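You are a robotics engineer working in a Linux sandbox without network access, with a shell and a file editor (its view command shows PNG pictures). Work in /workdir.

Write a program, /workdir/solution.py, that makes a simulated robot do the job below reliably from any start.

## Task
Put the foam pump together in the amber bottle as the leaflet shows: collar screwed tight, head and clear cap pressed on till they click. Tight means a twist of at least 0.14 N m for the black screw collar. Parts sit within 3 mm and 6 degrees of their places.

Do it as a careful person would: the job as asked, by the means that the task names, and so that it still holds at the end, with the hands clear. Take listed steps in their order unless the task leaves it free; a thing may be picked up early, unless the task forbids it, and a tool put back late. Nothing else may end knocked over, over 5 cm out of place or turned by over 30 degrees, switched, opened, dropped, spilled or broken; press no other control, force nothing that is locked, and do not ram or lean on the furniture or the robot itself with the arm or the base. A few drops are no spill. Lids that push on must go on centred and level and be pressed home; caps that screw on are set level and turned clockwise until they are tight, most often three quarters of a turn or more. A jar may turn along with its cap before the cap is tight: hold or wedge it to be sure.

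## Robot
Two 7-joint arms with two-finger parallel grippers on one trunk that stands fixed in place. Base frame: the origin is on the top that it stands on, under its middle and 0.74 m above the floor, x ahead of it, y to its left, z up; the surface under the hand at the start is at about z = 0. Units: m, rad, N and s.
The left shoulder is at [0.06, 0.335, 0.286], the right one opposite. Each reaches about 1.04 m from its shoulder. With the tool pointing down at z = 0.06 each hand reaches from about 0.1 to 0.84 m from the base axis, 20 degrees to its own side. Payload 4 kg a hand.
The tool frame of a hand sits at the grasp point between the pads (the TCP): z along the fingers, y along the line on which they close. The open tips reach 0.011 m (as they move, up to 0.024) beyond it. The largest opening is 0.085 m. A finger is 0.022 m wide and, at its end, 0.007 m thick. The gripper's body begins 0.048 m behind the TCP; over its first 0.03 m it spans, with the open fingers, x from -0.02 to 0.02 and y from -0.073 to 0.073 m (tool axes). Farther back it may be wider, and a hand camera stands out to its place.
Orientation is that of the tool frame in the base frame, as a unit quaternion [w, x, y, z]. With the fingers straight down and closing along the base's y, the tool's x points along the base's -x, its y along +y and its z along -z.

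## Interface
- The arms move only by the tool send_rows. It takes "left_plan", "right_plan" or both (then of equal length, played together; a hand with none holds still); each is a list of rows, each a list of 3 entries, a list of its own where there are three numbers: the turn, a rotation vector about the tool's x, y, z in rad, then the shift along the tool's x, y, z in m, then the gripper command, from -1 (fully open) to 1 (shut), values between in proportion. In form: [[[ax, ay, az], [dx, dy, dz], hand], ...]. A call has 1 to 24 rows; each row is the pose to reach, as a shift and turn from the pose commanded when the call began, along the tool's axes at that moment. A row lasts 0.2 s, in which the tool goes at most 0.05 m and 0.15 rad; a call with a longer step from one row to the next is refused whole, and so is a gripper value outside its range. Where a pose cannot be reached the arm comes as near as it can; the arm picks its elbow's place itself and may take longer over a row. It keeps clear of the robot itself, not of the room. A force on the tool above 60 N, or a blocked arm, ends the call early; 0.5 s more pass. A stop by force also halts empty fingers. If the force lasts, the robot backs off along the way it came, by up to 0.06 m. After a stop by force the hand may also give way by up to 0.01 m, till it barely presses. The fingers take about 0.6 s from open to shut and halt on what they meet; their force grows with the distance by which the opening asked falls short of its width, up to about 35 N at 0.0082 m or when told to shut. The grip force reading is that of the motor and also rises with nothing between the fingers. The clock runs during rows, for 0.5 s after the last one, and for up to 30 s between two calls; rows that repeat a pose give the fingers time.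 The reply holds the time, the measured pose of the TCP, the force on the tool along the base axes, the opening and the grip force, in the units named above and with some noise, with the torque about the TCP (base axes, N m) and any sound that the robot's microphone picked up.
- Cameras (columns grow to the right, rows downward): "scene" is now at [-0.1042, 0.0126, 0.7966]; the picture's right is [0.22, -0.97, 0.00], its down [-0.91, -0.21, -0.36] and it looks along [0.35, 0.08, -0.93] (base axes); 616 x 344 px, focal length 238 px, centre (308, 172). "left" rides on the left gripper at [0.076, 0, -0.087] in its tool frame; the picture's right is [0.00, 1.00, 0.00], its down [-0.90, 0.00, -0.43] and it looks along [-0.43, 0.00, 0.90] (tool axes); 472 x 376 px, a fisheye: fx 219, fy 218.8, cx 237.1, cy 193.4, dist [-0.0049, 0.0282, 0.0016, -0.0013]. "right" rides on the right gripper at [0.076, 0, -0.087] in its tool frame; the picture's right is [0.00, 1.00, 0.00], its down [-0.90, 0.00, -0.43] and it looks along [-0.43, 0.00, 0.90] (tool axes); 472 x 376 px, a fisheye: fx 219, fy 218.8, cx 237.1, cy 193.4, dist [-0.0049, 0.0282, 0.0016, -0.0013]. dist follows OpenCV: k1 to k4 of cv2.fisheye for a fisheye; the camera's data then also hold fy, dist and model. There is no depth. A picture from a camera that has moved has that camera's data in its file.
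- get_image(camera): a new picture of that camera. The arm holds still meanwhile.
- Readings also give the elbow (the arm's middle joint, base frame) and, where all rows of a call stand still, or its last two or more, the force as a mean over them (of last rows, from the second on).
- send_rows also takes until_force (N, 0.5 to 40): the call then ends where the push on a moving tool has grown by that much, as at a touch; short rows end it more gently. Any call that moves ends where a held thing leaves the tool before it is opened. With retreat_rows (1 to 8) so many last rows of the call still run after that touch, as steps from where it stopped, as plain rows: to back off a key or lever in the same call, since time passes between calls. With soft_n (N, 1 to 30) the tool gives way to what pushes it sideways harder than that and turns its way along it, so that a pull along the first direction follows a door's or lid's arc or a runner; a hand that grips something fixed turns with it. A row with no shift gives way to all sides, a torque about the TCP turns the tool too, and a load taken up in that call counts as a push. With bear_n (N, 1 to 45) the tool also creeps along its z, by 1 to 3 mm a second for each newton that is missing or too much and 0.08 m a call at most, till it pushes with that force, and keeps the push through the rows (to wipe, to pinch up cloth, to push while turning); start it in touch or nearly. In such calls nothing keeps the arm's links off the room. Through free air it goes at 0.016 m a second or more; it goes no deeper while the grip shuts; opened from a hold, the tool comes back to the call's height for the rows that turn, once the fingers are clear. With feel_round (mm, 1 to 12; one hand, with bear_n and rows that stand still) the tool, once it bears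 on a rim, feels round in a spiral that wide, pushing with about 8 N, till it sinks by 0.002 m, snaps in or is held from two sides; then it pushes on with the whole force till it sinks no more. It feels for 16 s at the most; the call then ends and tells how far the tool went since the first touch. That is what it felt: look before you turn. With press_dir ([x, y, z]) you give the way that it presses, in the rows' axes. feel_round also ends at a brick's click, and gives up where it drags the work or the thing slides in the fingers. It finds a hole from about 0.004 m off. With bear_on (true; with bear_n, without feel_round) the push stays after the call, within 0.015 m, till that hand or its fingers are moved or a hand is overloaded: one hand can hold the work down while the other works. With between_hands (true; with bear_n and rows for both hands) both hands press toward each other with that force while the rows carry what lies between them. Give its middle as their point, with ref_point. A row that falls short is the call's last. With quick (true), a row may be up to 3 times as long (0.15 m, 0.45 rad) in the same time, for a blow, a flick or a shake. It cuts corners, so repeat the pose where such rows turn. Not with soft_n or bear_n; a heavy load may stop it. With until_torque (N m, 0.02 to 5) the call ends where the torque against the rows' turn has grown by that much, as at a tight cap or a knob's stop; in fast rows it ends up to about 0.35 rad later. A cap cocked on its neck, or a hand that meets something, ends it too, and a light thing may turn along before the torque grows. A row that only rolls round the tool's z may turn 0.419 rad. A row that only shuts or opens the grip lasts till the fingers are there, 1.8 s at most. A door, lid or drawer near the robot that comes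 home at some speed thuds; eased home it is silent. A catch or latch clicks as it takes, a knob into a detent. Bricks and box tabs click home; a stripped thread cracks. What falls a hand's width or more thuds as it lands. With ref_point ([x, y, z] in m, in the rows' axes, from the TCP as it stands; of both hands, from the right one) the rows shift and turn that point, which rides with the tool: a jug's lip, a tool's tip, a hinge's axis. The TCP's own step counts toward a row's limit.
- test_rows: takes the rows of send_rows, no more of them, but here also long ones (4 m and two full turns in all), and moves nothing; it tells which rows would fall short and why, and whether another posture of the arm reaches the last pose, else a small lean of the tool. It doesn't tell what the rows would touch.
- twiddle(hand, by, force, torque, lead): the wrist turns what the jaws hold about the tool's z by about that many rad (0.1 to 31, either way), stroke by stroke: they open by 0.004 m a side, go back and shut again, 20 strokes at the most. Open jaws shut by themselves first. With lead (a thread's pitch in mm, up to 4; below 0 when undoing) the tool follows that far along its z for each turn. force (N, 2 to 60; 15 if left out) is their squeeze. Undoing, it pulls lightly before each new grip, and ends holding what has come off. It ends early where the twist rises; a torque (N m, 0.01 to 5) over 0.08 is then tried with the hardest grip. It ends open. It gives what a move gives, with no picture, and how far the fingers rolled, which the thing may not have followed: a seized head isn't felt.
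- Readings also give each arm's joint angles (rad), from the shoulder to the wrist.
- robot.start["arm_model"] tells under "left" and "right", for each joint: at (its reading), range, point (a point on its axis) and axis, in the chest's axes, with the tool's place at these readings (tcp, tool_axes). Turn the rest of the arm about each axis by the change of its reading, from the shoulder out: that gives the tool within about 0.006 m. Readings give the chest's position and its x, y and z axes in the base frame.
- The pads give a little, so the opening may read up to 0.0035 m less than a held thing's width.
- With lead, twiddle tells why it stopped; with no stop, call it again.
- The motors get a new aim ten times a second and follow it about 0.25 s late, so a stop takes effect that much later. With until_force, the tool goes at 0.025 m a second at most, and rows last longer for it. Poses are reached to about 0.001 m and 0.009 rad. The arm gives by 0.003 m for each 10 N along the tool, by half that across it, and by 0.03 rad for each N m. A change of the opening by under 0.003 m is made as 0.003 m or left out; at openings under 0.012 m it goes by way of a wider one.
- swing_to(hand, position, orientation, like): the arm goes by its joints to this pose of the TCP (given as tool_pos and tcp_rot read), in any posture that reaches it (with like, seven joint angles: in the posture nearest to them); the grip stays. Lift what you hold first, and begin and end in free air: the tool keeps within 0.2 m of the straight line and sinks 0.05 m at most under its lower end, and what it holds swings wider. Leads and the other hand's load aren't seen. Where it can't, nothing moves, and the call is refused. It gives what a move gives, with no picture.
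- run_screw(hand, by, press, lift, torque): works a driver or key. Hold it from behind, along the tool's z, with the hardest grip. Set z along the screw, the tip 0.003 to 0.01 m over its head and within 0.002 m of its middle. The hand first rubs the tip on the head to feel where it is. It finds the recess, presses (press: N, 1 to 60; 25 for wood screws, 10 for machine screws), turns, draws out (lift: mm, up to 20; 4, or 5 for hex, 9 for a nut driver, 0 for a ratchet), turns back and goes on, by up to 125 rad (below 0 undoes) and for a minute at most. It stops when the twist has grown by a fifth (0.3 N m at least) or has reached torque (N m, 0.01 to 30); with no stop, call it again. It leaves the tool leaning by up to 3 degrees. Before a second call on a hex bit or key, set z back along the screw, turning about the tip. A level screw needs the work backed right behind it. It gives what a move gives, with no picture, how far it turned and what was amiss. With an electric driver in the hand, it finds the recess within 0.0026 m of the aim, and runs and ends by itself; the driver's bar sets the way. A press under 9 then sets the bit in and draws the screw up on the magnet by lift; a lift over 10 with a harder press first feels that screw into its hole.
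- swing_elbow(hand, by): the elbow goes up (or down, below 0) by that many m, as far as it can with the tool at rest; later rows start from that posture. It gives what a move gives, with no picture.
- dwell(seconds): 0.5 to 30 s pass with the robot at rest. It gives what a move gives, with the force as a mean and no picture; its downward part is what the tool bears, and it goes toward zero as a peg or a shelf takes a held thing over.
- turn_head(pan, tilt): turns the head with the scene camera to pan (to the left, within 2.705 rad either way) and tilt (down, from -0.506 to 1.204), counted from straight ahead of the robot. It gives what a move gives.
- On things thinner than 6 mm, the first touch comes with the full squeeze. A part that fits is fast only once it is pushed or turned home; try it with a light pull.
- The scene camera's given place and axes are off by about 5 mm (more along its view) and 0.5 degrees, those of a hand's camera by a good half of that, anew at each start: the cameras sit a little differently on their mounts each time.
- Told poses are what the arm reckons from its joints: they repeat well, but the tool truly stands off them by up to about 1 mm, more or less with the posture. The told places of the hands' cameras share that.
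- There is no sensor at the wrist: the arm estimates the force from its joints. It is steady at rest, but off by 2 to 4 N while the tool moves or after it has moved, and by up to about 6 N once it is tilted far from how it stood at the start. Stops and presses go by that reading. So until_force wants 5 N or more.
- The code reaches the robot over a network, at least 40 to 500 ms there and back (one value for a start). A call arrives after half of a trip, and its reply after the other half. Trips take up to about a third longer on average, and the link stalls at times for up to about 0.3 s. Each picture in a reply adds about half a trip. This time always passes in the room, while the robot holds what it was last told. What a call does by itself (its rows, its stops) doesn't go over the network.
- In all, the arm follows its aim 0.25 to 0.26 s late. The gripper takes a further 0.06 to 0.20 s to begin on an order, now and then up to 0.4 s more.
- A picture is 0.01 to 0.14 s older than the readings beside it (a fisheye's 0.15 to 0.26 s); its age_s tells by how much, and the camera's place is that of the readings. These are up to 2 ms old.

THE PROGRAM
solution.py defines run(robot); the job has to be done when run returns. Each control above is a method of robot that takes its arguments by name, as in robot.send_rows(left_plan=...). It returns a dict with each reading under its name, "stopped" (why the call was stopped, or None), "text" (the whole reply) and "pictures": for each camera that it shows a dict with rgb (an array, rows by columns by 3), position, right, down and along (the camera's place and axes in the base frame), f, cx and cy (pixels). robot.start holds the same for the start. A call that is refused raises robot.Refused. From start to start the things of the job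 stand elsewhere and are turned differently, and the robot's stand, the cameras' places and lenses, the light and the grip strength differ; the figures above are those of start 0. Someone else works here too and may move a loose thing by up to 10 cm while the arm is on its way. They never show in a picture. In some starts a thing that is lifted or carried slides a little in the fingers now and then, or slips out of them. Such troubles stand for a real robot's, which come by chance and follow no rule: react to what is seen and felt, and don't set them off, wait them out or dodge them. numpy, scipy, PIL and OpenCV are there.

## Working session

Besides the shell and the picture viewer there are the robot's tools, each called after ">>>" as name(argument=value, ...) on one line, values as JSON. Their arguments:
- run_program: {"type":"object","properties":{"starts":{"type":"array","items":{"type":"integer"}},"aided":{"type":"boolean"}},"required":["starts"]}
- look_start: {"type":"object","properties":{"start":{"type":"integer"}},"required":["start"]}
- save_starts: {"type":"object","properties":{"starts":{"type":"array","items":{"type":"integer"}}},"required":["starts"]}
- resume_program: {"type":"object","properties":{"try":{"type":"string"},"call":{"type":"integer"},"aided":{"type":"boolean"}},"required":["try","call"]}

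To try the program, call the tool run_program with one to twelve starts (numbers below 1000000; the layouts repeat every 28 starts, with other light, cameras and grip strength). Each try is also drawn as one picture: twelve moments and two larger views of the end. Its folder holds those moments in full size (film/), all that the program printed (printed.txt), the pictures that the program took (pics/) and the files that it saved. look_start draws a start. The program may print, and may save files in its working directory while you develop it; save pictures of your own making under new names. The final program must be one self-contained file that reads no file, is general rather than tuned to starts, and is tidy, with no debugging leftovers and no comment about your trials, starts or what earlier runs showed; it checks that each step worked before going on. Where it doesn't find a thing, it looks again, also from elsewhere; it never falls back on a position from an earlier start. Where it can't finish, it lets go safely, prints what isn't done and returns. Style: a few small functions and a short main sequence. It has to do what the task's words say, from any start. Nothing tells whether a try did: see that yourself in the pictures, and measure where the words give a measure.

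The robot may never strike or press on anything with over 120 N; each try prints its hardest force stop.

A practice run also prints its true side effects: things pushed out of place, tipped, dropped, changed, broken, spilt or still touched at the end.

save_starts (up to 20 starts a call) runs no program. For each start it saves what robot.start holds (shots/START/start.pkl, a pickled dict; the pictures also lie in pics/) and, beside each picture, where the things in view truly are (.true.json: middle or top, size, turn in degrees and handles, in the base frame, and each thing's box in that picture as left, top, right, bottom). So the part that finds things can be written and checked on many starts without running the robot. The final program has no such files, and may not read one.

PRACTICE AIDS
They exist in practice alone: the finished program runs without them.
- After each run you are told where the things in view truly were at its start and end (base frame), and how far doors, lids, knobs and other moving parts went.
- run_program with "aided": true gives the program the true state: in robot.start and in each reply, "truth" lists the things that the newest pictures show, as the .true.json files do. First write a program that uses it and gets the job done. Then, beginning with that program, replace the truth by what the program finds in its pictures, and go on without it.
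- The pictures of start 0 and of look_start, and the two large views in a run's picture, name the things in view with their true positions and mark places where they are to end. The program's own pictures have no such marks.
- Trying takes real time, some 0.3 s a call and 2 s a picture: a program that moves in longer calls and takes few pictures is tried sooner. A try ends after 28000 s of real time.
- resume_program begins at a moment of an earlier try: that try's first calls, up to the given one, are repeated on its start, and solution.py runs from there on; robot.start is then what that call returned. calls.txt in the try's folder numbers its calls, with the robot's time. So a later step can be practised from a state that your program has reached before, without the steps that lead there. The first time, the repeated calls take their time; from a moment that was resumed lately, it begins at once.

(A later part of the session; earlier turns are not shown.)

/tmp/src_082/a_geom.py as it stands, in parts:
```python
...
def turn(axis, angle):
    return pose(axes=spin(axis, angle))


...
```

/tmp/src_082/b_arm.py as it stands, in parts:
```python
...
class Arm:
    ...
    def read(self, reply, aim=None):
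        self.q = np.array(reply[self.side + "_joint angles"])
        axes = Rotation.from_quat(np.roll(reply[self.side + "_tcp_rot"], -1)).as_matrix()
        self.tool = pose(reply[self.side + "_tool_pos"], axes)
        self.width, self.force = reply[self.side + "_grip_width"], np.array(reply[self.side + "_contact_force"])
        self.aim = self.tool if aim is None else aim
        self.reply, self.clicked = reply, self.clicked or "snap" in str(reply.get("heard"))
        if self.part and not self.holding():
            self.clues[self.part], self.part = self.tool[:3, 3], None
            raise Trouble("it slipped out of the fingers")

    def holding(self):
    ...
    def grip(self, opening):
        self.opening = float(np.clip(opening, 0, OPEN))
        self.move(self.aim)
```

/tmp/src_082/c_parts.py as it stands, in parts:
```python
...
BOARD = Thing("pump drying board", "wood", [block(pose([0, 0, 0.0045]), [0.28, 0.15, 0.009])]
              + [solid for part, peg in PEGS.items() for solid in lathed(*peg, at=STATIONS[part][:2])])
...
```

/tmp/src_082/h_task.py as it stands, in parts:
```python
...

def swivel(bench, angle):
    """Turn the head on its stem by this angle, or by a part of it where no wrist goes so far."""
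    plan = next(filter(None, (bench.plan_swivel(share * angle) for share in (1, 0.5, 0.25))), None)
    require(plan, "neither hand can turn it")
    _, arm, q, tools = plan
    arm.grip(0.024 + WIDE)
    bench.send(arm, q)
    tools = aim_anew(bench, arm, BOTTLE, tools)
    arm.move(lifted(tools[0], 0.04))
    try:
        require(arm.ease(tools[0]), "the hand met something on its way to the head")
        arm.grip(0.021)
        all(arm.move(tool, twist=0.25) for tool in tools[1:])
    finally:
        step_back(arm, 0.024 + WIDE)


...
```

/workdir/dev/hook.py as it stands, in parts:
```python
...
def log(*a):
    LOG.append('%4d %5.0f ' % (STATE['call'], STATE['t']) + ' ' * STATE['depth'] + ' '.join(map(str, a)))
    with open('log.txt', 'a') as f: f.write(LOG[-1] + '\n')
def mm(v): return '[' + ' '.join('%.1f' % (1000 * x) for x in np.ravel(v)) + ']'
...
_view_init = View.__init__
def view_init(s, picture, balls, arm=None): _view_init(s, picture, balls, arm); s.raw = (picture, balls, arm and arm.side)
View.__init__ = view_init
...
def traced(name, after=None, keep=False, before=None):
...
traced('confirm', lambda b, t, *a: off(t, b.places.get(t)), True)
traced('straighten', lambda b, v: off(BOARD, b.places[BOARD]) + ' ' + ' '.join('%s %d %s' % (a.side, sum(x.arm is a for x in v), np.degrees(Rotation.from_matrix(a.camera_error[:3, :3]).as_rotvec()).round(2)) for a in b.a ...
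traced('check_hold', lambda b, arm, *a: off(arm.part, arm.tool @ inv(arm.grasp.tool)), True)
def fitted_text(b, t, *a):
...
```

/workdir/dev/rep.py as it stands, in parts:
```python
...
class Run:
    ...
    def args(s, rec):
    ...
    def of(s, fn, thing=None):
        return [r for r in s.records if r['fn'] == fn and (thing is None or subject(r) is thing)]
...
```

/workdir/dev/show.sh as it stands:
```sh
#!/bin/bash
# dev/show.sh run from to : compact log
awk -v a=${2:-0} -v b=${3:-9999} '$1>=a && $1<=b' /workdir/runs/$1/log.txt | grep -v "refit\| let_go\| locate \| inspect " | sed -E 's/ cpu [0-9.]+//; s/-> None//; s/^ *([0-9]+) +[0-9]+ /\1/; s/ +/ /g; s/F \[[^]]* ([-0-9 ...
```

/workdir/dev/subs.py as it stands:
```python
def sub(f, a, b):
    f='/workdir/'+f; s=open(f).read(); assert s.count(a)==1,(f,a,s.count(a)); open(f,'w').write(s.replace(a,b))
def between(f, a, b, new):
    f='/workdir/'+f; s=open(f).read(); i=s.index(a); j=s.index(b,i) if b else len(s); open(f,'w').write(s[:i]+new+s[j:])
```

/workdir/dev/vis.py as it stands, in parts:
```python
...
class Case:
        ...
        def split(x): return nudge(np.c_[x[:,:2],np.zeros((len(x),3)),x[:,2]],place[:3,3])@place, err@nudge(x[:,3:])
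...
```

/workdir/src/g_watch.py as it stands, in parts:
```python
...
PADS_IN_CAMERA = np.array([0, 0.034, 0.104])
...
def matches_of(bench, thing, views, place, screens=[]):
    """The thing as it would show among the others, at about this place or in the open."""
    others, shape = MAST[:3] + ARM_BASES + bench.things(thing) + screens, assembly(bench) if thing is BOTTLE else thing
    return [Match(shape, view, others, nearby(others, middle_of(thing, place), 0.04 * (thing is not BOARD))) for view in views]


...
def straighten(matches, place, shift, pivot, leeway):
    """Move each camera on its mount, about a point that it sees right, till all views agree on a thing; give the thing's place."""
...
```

```bash
cd /workdir; dev/show.sh 082_start239 383 440 170 | grep -v 'move \(left\|right\) touch 6.0 True' | tail -n +2 | head -40; ls runs/082_start239/pics | grep -E '^3(3[3-9]|4[0-7]).*png'; python3 - <<'E'
import cv2,glob,numpy as np
fs=[f for f in sorted(glob.glob('/workdir/runs/082_start239/pics/3[34]*_right.png')) if int(f.split('/')[-1][:3])>=333][:3]
cv2.imwrite('/tmp/m.png',np.hstack([cv2.imread(f) for f in fs])); print(fs)
E
```

```text
383 TROUBLE neither hand can get at it
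383recover 
384 TRUTH moved head [0.377, -0.191, 0.114] -> [0.237, -0.199, 0.158] tilt 141
386 TRUTH moved head [0.237, -0.199, 0.158] -> [0.26, -0.242, 0.12] tilt 163
388 spot bottle -> True q0.22/1717 [-0.6 -0.3 -0.5] tilt 0/0
389 TRUTH moved head [0.26, -0.242, 0.12] -> [0.236, -0.245, 0.198] tilt 133
391 TRUTH moved head [0.236, -0.245, 0.198] -> [0.197, -0.166, 0.212] tilt 120
392 confirm bottle -> q0.21/1630 [-0.3 -0.6 -0.5] tilt 0/0
392 spot_fitted gauze -> q0.24/147 [-0.6 -0.6 -0.4] tilt 5/0 true [0.164, -0.221, 0.16]
392add head 
393 TRUTH moved head [0.197, -0.166, 0.212] -> [0.367, -0.193, 0.101] tilt 138
395 TRUTH moved head [0.367, -0.193, 0.101] -> [0.515, -0.284, 0.212] tilt 139
396 TRUTH moved head [0.515, -0.284, 0.212] -> [0.534, -0.196, 0.074] tilt 149
398 spot head -> True q0.19/310 [8.9 24.2 -55.7] tilt 163/149
398 pick head right w20.5 g3.1 tilt-150 vert 34 h 0 op 9
399 TRUTH moved head [0.534, -0.197, 0.074] -> [0.577, -0.186, 0.015] tilt 180
399 grip right [38.5] -> [38.7] gf 0.0 Fz -0.4
402 TROUBLE the white pump head is no longer where it was
402 confirm head -> q-0.09/317 [-34.1 13.2 3.3] tilt 163/180
402recover 
408 spot bottle -> True q0.21/1928 [-0.3 -0.4 -0.5] tilt 0/0
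412 confirm bottle -> q0.20/1660 [-0.5 -0.6 -0.5] tilt 0/0
412 spot_fitted gauze -> q0.35/151 [-0.4 -1.3 -0.0] tilt 3/0 true [0.164, -0.221, 0.16]
412add head 
419 spot head -> True q0.31/538 [0.0 -1.1 0.0] tilt 180/180
419 pick head right w24.0 g2.0 tilt 120 vert 60 h 14 op 9
420 grip right [42.0] -> [41.6] gf 0.1 Fz -2.1
422 confirm head -> q0.32/314 [0.4 -0.8 0.0] tilt 180/180
425 grip right [21.0] -> [23.7] gf 18.6 Fz 0.5
426 set_down right 
427 refused swing_to it found no way there; nothing moved
430 move right touch 6.0 False at [524.6 -283.4 34.1] short [-0.4 -0.4 6.9] Fz -0.2 w [23.7]
432 TRUTH moved head [0.527, -0.275, 0.015] -> [0.525, -0.275, 0.011] tilt 90
432 grip right [42.0] -> [42.0] gf 0.1 Fz -0.7
438 spot head -> True q0.29/481 [0.2 -0.6 -0.4] tilt 90/90
438 pick head right w20.5 g1.1 tilt -90 vert 0 h 0 op 9
439 grip right [38.5] -> [39.3] gf 0.1 Fz -2.7
335_right.png
338_right.png
340_right.png
342_right.png
343_scene.png
347_right.png
['/workdir/runs/082_start239/pics/335_right.png', '/workdir/runs/082_start239/pics/338_right.png', '/workdir/runs/082_start239/pics/340_right.png']
```

View /tmp/m.png

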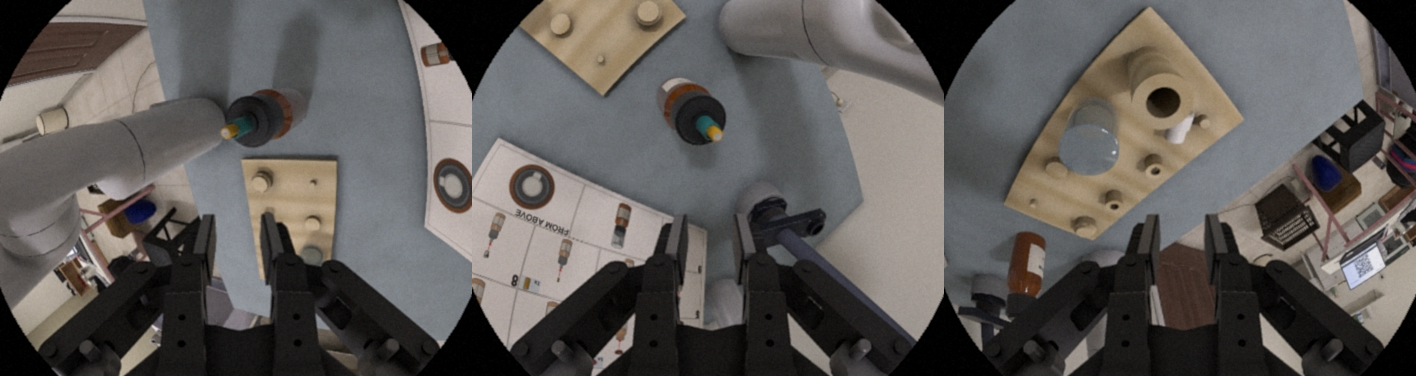

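```bash
cd /workdir; python3 - <<'E'
import sys; sys.path.insert(0,'dev')
from subs import *
sub('src/b_arm.py', '''            self.clues[self.part], self.part = self.tool[:3, 3], None
''', '''            self.clues[self.part], self.part = self.tool[:3, 3], None
            self.grip(self.grasp.opening)      # it may still hang between the fingers
''')
sub('src/h_task.py', '            swivel(bench, angle)\n', '            swivel(bench, angle if abs(angle) > 0.15 else 0.6 * angle)      # a small miss is partly an error of sight\n')
sub('dev/hook.py', 'arm and arm.side)', "getattr(arm, 'side', None))")
between('dev/hook.py', "traced('straighten'", "traced('check_hold'", '')
E
cat > /tmp/s4.py <<'E'
exec(open('/workdir/dev/rep.py').read())
for name in sys.argv[1:]:
    r=Run(name); rec=r.of('straighten')[0]; b,views=r.args(rec); board=b.places[BOARD]
    B=int(name.split('start')[1])%28 in (4,5,9,10,11,12,15); tt=(turn(Z,np.pi/4)@[.126,-.211,0,1])[:2] if B else [.336,.2]
    old=[a.camera_error.copy() for a in b.arms]
    p=straighten(matches_of(b,BOARD,views,board),board,0.002,PADS_IN_CAMERA,[0,0,0,0.01,0.01,0.004]); t=rec['truth'].get(BOARD.name)
    print(name,'old table',mm(b.table[0][:2,3]-tt),'board',t and mm((p[:3,3]-t['centre'])[:2]),*[np.degrees(Rotation.from_matrix(a.camera_error[:3,:3]).as_rotvec()).round(2) for a in b.arms],'| log',next(l for l in open(f'/workdir/runs/{name}/log.txt') if 'straighten' in l).split('->')[1].strip()[:90],flush=True)
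E
(ulimit -v 2000000; export OMP_NUM_THREADS=1 OPENBLAS_NUM_THREADS=1; timeout 100 python3 /tmp/s4.py $(ls runs | grep -E '^082_start2') > /tmp/o1 2>&1 & timeout 100 python3 /tmp/s4.py $(ls runs | grep -E '^081_') > /tmp/o2 2>&1; wait); cat /tmp/o1 /tmp/o2; cat dev/par.sh; head -30 dev/dry.py
```

```text
082_start234 old table [-10.2 19.3] board [0.5 -0.4] [0.27 0.13 0.13] [ 0.34 -0.08  0.13] | log [0.5 -0.4] left 4 [0.27 0.12 0.14] right 4 [ 0.33 -0.09  0.14] cpu 1.8
082_start236 old table [-4.1 27.1] board [-0.5 -0.3] [-0.11 -0.26 -0.11] [ 0.27  0.2  -0.33] | log [-0.5 -0.3] left 4 [-0.12 -0.27 -0.11] right 4 [ 0.27  0.2  -0.33] cpu 1.8
082_start239 old table [-6.1 32.0] board [0.2 -0.5] [-0.06  0.07 -0.34] [ 0.08 -0.25 -0.04] | log [0.2 -0.4] left 4 [-0.07  0.07 -0.32] right 4 [ 0.08 -0.24 -0.05] cpu 1.8
082_start241 old table [-6.9 10.0] board [-0.4 -0.1] [0.41 0.11 0.09] [ 0.49  0.01 -0.02] | log [-0.4 -0.1] left 4 [0.41 0.12 0.09] right 4 [ 0.49  0.01 -0.03] cpu 1.7
082_start242 old table [-7.5 11.0] board [0.1 0.3] [-0.04 -0.01  0.05] [0.31 0.08 0.34] | log [0.1 0.3] left 4 [-0.05 -0.    0.05] right 4 [0.31 0.06 0.35] cpu 1.7
082_start243 old table [1.2 6.6] board [0.9 0.1] [-0.12  0.14  0.09] [-0.34 -0.53 -0.12] | log [0.9 0.2] left 4 [-0.12  0.14  0.09] right 4 [-0.35 -0.53 -0.12] cpu 1.7
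082_start256 old table [-3.3 20.2] board [-0.8 -0.4] [ 0.34  0.12 -0.16] [ 0.29 -0.16 -0.11] | log [-0.7 -0.4] left 4 [ 0.33  0.11 -0.16] right 4 [ 0.28 -0.16 -0.12] cpu 1.7
082_start261 old table [-6.8 9.2] board [0.8 0.2] [-0.01 -0.12 -0.31] [ 0.03 -0.14 -0.3 ] | log [0.8 0.2] left 4 [-0.01 -0.12 -0.31] right 4 [ 0.02 -0.15 -0.29] cpu 1.6
082_start262 old table [-6.0 15.7] board [0.8 -0.1] [ 0.39 -0.2   0.09] [ 0.02 -0.08 -0.17] | log [0.8 -0.1] left 4 [ 0.4  -0.19  0.08] right 4 [ 0.02 -0.07 -0.18] cpu 1.7
082_start267 old table [-7.3 13.2] board [0.1 -0.7] [ 0.37 -0.01 -0.45] [0.01 0.02 0.36] | log [0.1 -0.7] left 4 [ 0.37 -0.02 -0.45] right 4 [0.01 0.03 0.35] cpu 1.8
082_start290 old table [-8.8 23.1] board [0.5 -0.3] [ 0.22  0.12 -0.51] [-0.22  0.31 -0.09] | log [0.5 -0.3] left 4 [ 0.23  0.1  -0.48] right 4 [-0.21  0.31 -0.08] cpu 1.7
081_start228 old table [-8.3 19.5] board [-0.5 -0.2] [ 0.1  -0.   -0.32] [ 0.06 -0.07  0.29] | log [-0.5 -0.2] left 4 [ 0.1  -0.01 -0.31] right 4 [ 0.06 -0.08  0.3 ] cpu 1.7
081_start229 old table [-7.0 9.2] board [-0.9 -0.2] [ 0.29 -0.31 -0.27] [ 0.11 -0.22 -0.11] | log [-0.9 -0.2] left 4 [ 0.29 -0.31 -0.27] right 4 [ 0.1  -0.21 -0.12] cpu 1.8
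081_start230 old table [-2.4 0.3] board [0.3 0.7] [ 0.27 -0.06  0.12] [-0.06 -0.04 -0.14] | log [0.3 0.7] left 4 [ 0.27 -0.06  0.12] right 4 [-0.06 -0.03 -0.15] cpu 1.8
081_start231 old table [-3.8 1.8] board [0.2 0.8] [ 0.08  0.48 -0.37] [ 0.03 -0.27 -0.36] | log [0.1 0.8] left 4 [ 0.09  0.5  -0.4 ] right 4 [ 0.03 -0.27 -0.36] cpu 1.6
081_start232 old table [-9.4 14.1] board [-0.1 0.0] [-0.16  0.24 -0.33] [ 0.05  0.27 -0.32] | log [-0.1 -0.0] left 4 [-0.17  0.24 -0.35] right 4 [ 0.04  0.29 -0.33] cpu 2.0
081_start233 old table [-9.7 17.6] board [-0.9 -0.5] [0.73 0.43 0.28] [ 0.01 -0.15 -0.41] | log [-0.9 -0.5] left 4 [0.73 0.44 0.26] right 4 [ 0.01 -0.14 -0.42] cpu 1.9
081_start235 old table [-4.6 14.0] board [-0.2 -0.3] [ 0.1   0.22 -0.29] [-0.06  0.12 -0.18] | log [-0.2 -0.3] left 4 [ 0.1   0.22 -0.28] right 4 [-0.06  0.12 -0.18] cpu 1.7
081_start237 old table [-3.9 5.2] board [-0.4 -0.2] [ 0.48 -0.22 -0.13] [ 0.13 -0.07  0.07] | log [-0.4 -0.2] left 4 [ 0.48 -0.22 -0.14] right 4 [ 0.13 -0.07  0.06] cpu 1.8
081_start238 old table [-13.8 7.3] board [-0.3 0.3] [0.66 0.   0.16] [-0.13 -0.07  0.23] | log [-0.3 0.3] left 4 [0.66 0.01 0.16] right 4 [-0.13 -0.07  0.23] cpu 1.8
081_start240 old table [-2.1 12.2] board [-0.1 -0.1] [ 0.07 -0.09  0.17] [0.01 0.15 0.05] | log [-0.1 -0.0] left 4 [ 0.05 -0.08  0.16] right 4 [0.01 0.16 0.05] cpu 1.8
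#!/bin/bash
# dev/par.sh script [starts...]
export OMP_NUM_THREADS=1 OPENBLAS_NUM_THREADS=1; s=$1; shift; a=(${@:-$(seq 0 27)}); e=(); o=()
for i in "${!a[@]}"; do if ((i%2)); then o+=(${a[i]}); else e+=(${a[i]}); fi; done
python3 $s ${e[@]} > /tmp/a.txt & python3 $s ${o[@]} > /tmp/b.txt; wait; sort -s -n -k1,1 /tmp/a.txt /tmp/b.txt
"""Planning dry run of whole layouts."""
import sys, pickle, time, json, glob
sys.path.insert(0,'/workdir/dev')
from truth import truth
exec(''.join(open(f).read() for f in sorted(glob.glob('/workdir/src/[a-h]_*.py')))+open('/workdir/dev/aid.py').read())
class R: pass
def mk(n):
    r=R(); r.start=pickle.load(open(f'/workdir/shots/{n}/start.pkl','rb')); b=Bench(r); T=truth(n)
    b.places={NAMES[k]:v for k,v in pickle.load(open(f'/workdir/dev/found/found{n}.pkl','rb'))[0].items()}
    b.places[LEAFLET]=true_pose(T[LEAFLET.name])
    for p in PARTS:
        b.places.setdefault(p,b.station(p))
        if norm((b.places[p]-b.station(p))[:3,3])<.005 and b.places[p][2,2]>.99: b.places[p]=b.station(p)
    true_room(b,b.places[BOARD])
    for a in b.arms: b.choose_parking(a)
    return b
def put_at(a,q): a.q=q; a.tool=a.aim=a.chain.forward(q[None])[0][0]
def trip(b,a,q):
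    for m in (0.025,0.018,0.012,0.008):
        w=b.way(a,q,[m])
        if w: put_at(a,q); return '' if m==.025 else '(m%d)'%(1000*m)
    put_at(a,q); return '(NOWAY)'
def to(a,tool): put_at(a,a.chain.follow(a.q[None],tool)[0][0])
def send(b,a,q):
    o=b.other(a); return ('' if b.parked(o) else trip(b,o,b.parking[o]))+trip(b,a,q)
def take(b,part,p):
    c,a,g,q=p; a.width=g.opening; s=send(b,a,q); T=b.places[part]@g.tool; to(a,T); to(a,lifted(T,b.lift(part,b.places[part]))); a.part,a.grasp,a.width=part,g,g.band.width; del b.places[part]
    return '%s%.0f g%.1f op%.0f'%(a.side[0],1000*g.band.width,g.cost,500*(g.opening-g.band.width))+s
if __name__=='__main__':
  for n in map(int,sys.argv[1:]):
```

```bash
cd /workdir && cat dev/build.sh && ls src && dev/build.sh && wc -l solution.py && python -c "import ast;ast.parse(open('solution.py').read())" && grep -n -i -E "truth|hook|open\(|imwrite|pickle|debug|aid" solution.py | head -20
```

```text
#!/bin/bash
# usage: dev/build.sh [extra files appended]
cd /workdir && cat src/[a-z]_*.py "$@" > solution.py
a_geom.py
b_arm.py
c_parts.py
d_vision.py
e_plan.py
f_bench.py
g_watch.py
h_task.py
1881 solution.py
```

```bash
cd /workdir && diff -ru /tmp/src_082 src
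```

```text
diff -ru /tmp/src_082/b_arm.py src/b_arm.py
--- /tmp/src_082/b_arm.py	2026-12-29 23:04:28.736558448 +0000
+++ src/b_arm.py	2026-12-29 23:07:15.617435761 +0000
@@ -177,6 +177,7 @@
         self.reply, self.clicked = reply, self.clicked or "snap" in str(reply.get("heard"))
         if self.part and not self.holding():
             self.clues[self.part], self.part = self.tool[:3, 3], None
+            self.grip(self.grasp.opening)      # it may still hang between the fingers
             raise Trouble("it slipped out of the fingers")
 
     def holding(self):
diff -ru /tmp/src_082/d_vision.py src/d_vision.py
--- /tmp/src_082/d_vision.py	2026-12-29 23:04:28.736580588 +0000
+++ src/d_vision.py	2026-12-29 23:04:28.784607735 +0000
@@ -26,10 +26,10 @@
 class View:
     """One picture with its camera, its colours as against the table's, its edges and how far the robot lets it see."""
 
-    def __init__(self, picture, balls, arm=None):
+    def __init__(self, picture, balls, mount=None):
         axes = Rotation.from_matrix(np.column_stack([picture[key] for key in ("right", "down", "along")])).as_matrix()
-        self.arm, self.lens = arm, picture.get("dist")
-        self.frame = pose(picture["position"], axes) @ (arm.camera_error if arm else np.eye(4))
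+        self.mount, self.lens = mount, picture.get("dist")
+        self.frame = pose(picture["position"], axes) @ (mount.camera_error if mount else np.eye(4))
         self.focal, self.centre = np.array([picture["f"], picture.get("fy", picture["f"])]), np.array([picture["cx"], picture["cy"]]) - 0.5
         tone = np.log(np.float32(picture["rgb"]) + 12)
         self.edges, self.glitter = edge_maps(picture["rgb"]), np.clip(cv2.cornerMinEigenVal(tone.mean(2), 5) / 0.015, 0, 1)
diff -ru /tmp/src_082/f_bench.py src/f_bench.py
--- /tmp/src_082/f_bench.py	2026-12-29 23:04:28.736529998 +0000
+++ src/f_bench.py	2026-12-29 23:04:28.785948465 +0000
@@ -15,6 +15,7 @@
         self.room, self.table = list(TABLE), None
         self.places, self.parking = {}, {}
         self.fitted = {}      # the parts in the bottle, with the heights of their feet
+        self.camera_error = np.eye(4)      # of the head's camera
         self.spout = 0 * X    # the way that the head's spout points, once it is on
 
     def other(self, arm):
diff -ru /tmp/src_082/g_watch.py src/g_watch.py
--- /tmp/src_082/g_watch.py	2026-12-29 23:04:28.736613048 +0000
+++ src/g_watch.py	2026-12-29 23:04:28.776605655 +0000
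@@ -25,7 +25,7 @@
 
 
 def view_of(bench, picture, arm=None, loaded=True):
-    return View(picture, np.vstack([own.balls(loaded) for own in bench.arms]), arm)
+    return View(picture, np.vstack([own.balls(loaded) for own in bench.arms]), arm or bench)
 
 
 def glance(bench, arm):
@@ -66,6 +66,30 @@
     return moved(bench.table[0], TOP.solids) + (moved(bench.places[BOARD], BOARD.solids) if BOARD in bench.places else [])
 
 
+def straighten(matches, place, shift, pivot, leeway):
+    """Move each camera on its mount, about a point that it sees right, till all views agree on a thing; give the thing's place."""
+    views = [match.view for match in matches]
+    mounts = list(dict.fromkeys(view.mount for view in views))
+    spread = np.hstack([freedom(BOARD, shift, 0.01)] + [leeway] * len(mounts))
+    for blur, share in zip((*BLURS, 0.0), (1, 0.5, 0.2, 0.1)):
+        outlines = [match.outline(place, blur) for match in matches]
+
+        def unpack(changes):
+            own, *others = np.split(changes, 1 + len(mounts), -1)
+            return nudge(own, place[:3, 3]) @ place, {mount: nudge(change, pivot) for mount, change in zip(mounts, others)}
+
+        def rate(changes):
+            places, errors = unpack(changes)
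+            return sum(match.rate(outline, view.frame @ inv(view.frame @ errors[view.mount]) @ places, blur)
+                       for view, match, outline in zip(views, matches, outlines))
+        place, errors = unpack(climb(rate, share * spread, rounds=10))
+        for mount in mounts:
+            mount.camera_error = mount.camera_error @ errors[mount]
+        for view in views:
+            view.frame = view.frame @ errors[view.mount]
+    return place
+
+
 def scan_room(bench):
     """Find the table, the leaflet, the board and roughly the bottle with the head's camera, and with more views where it takes them."""
     views = [view_of(bench, bench.robot.start["pictures"][arm.side], arm) for arm in bench.arms]
@@ -79,6 +103,8 @@
             ground = moved(places[TOP], TOP.solids) if TOP in places else TABLE
             find = search(matches, 0.2 * X, 0.8, ground, count=2 if thing is TOP else 5, blurs=BLURS[:2])
             if convincing(thing, find):
+                if thing is TOP:
+                    find.place = straighten(matches, find.place, 0.008, 0 * Z, [0, 0, 0.006, 0.01, 0.01, 0.006])
                 places[thing] = find.place
                 others = others + moved(find.place, {TOP: [], LEAFLET: EASEL}.get(thing, thing.solids))
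         if len(places) == 4:
@@ -115,29 +141,6 @@
     return find if convincing(thing, find) else None
 
 
-def straighten(bench, views):
-    """Turn each hand's camera about the pads, which leave that open, till all views agree on the board."""
-    matches, used = matches_of(bench, BOARD, views, bench.places[BOARD]), [view.arm for view in views]
-    spread = np.hstack([freedom(BOARD, 0.002, 0.01)] + [np.array([0, 0, 0, 0.01, 0.01, 0.004]) * (arm in used) for arm in bench.arms])
-    for blur, share in zip((*BLURS, 0.0), (1, 0.5, 0.2, 0.1)):
-        board = bench.places[BOARD]
-        outlines = [match.outline(board, blur) for match in matches]
-
-        def unpack(changes):
-            turns = {arm: nudge(changes[..., k:k + 6], PADS_IN_CAMERA) for arm, k in zip(bench.arms, (6, 12))}
-            return nudge(changes[..., :6], board[:3, 3]) @ board, turns
-
-        def rate(changes):
-            places, turns = unpack(changes)
-            return sum(match.rate(outline, view.frame @ inv(view.frame @ turns[view.arm]) @ places, blur)
-                       for view, match, outline in zip(views, matches, outlines))
-        bench.places[BOARD], turns = unpack(climb(rate, share * spread, rounds=10))
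-        for arm in bench.arms:
-            arm.camera_error = arm.camera_error @ turns[arm]
-        for view in views:
-            view.frame = view.frame @ turns[view.arm]
-
-
 def survey(bench):
     """Find the board, the bottle and the parts from above, keeping clear of where they may stand."""
     board, known, tube, views = bench.places[BOARD], bench.room, MM * np.r_[STATIONS[BARREL][:2], 0], []
@@ -148,7 +151,8 @@
     bench.room = known
     require(views, "neither hand can get a sight of the board")
     refit(bench, BOARD, views, 0.008)
-    straighten(bench, views)
+    board = bench.places[BOARD]
+    bench.places[BOARD] = straighten(matches_of(bench, BOARD, views, board), board, 0.002, PADS_IN_CAMERA, [0, 0, 0, 0.01, 0.01, 0.004])
     refit(bench, LEAFLET, views, 0.008)
     for thing in (BOTTLE, SEAL, GAUZE, COLLAR, PISTON, BARREL, HEAD, CAP, SPRING):
         find = spot(bench, thing, views, board[:3, 3], 0.35)
diff -ru /tmp/src_082/h_task.py src/h_task.py
--- /tmp/src_082/h_task.py	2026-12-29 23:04:28.736596798 +0000
+++ src/h_task.py	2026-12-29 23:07:15.617699481 +0000
@@ -285,7 +285,7 @@
             angle = angle_between(bench.spout, label_side(bench))
             if abs(angle) < 0.06:
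                 return
-            swivel(bench, angle)
+            swivel(bench, angle if abs(angle) > 0.15 else 0.6 * angle)      # a small miss is partly an error of sight
         require(inspect(bench, HEAD) < HOME, "it is not home")
     print("Not done: the spout was not seen over the label")
 
```

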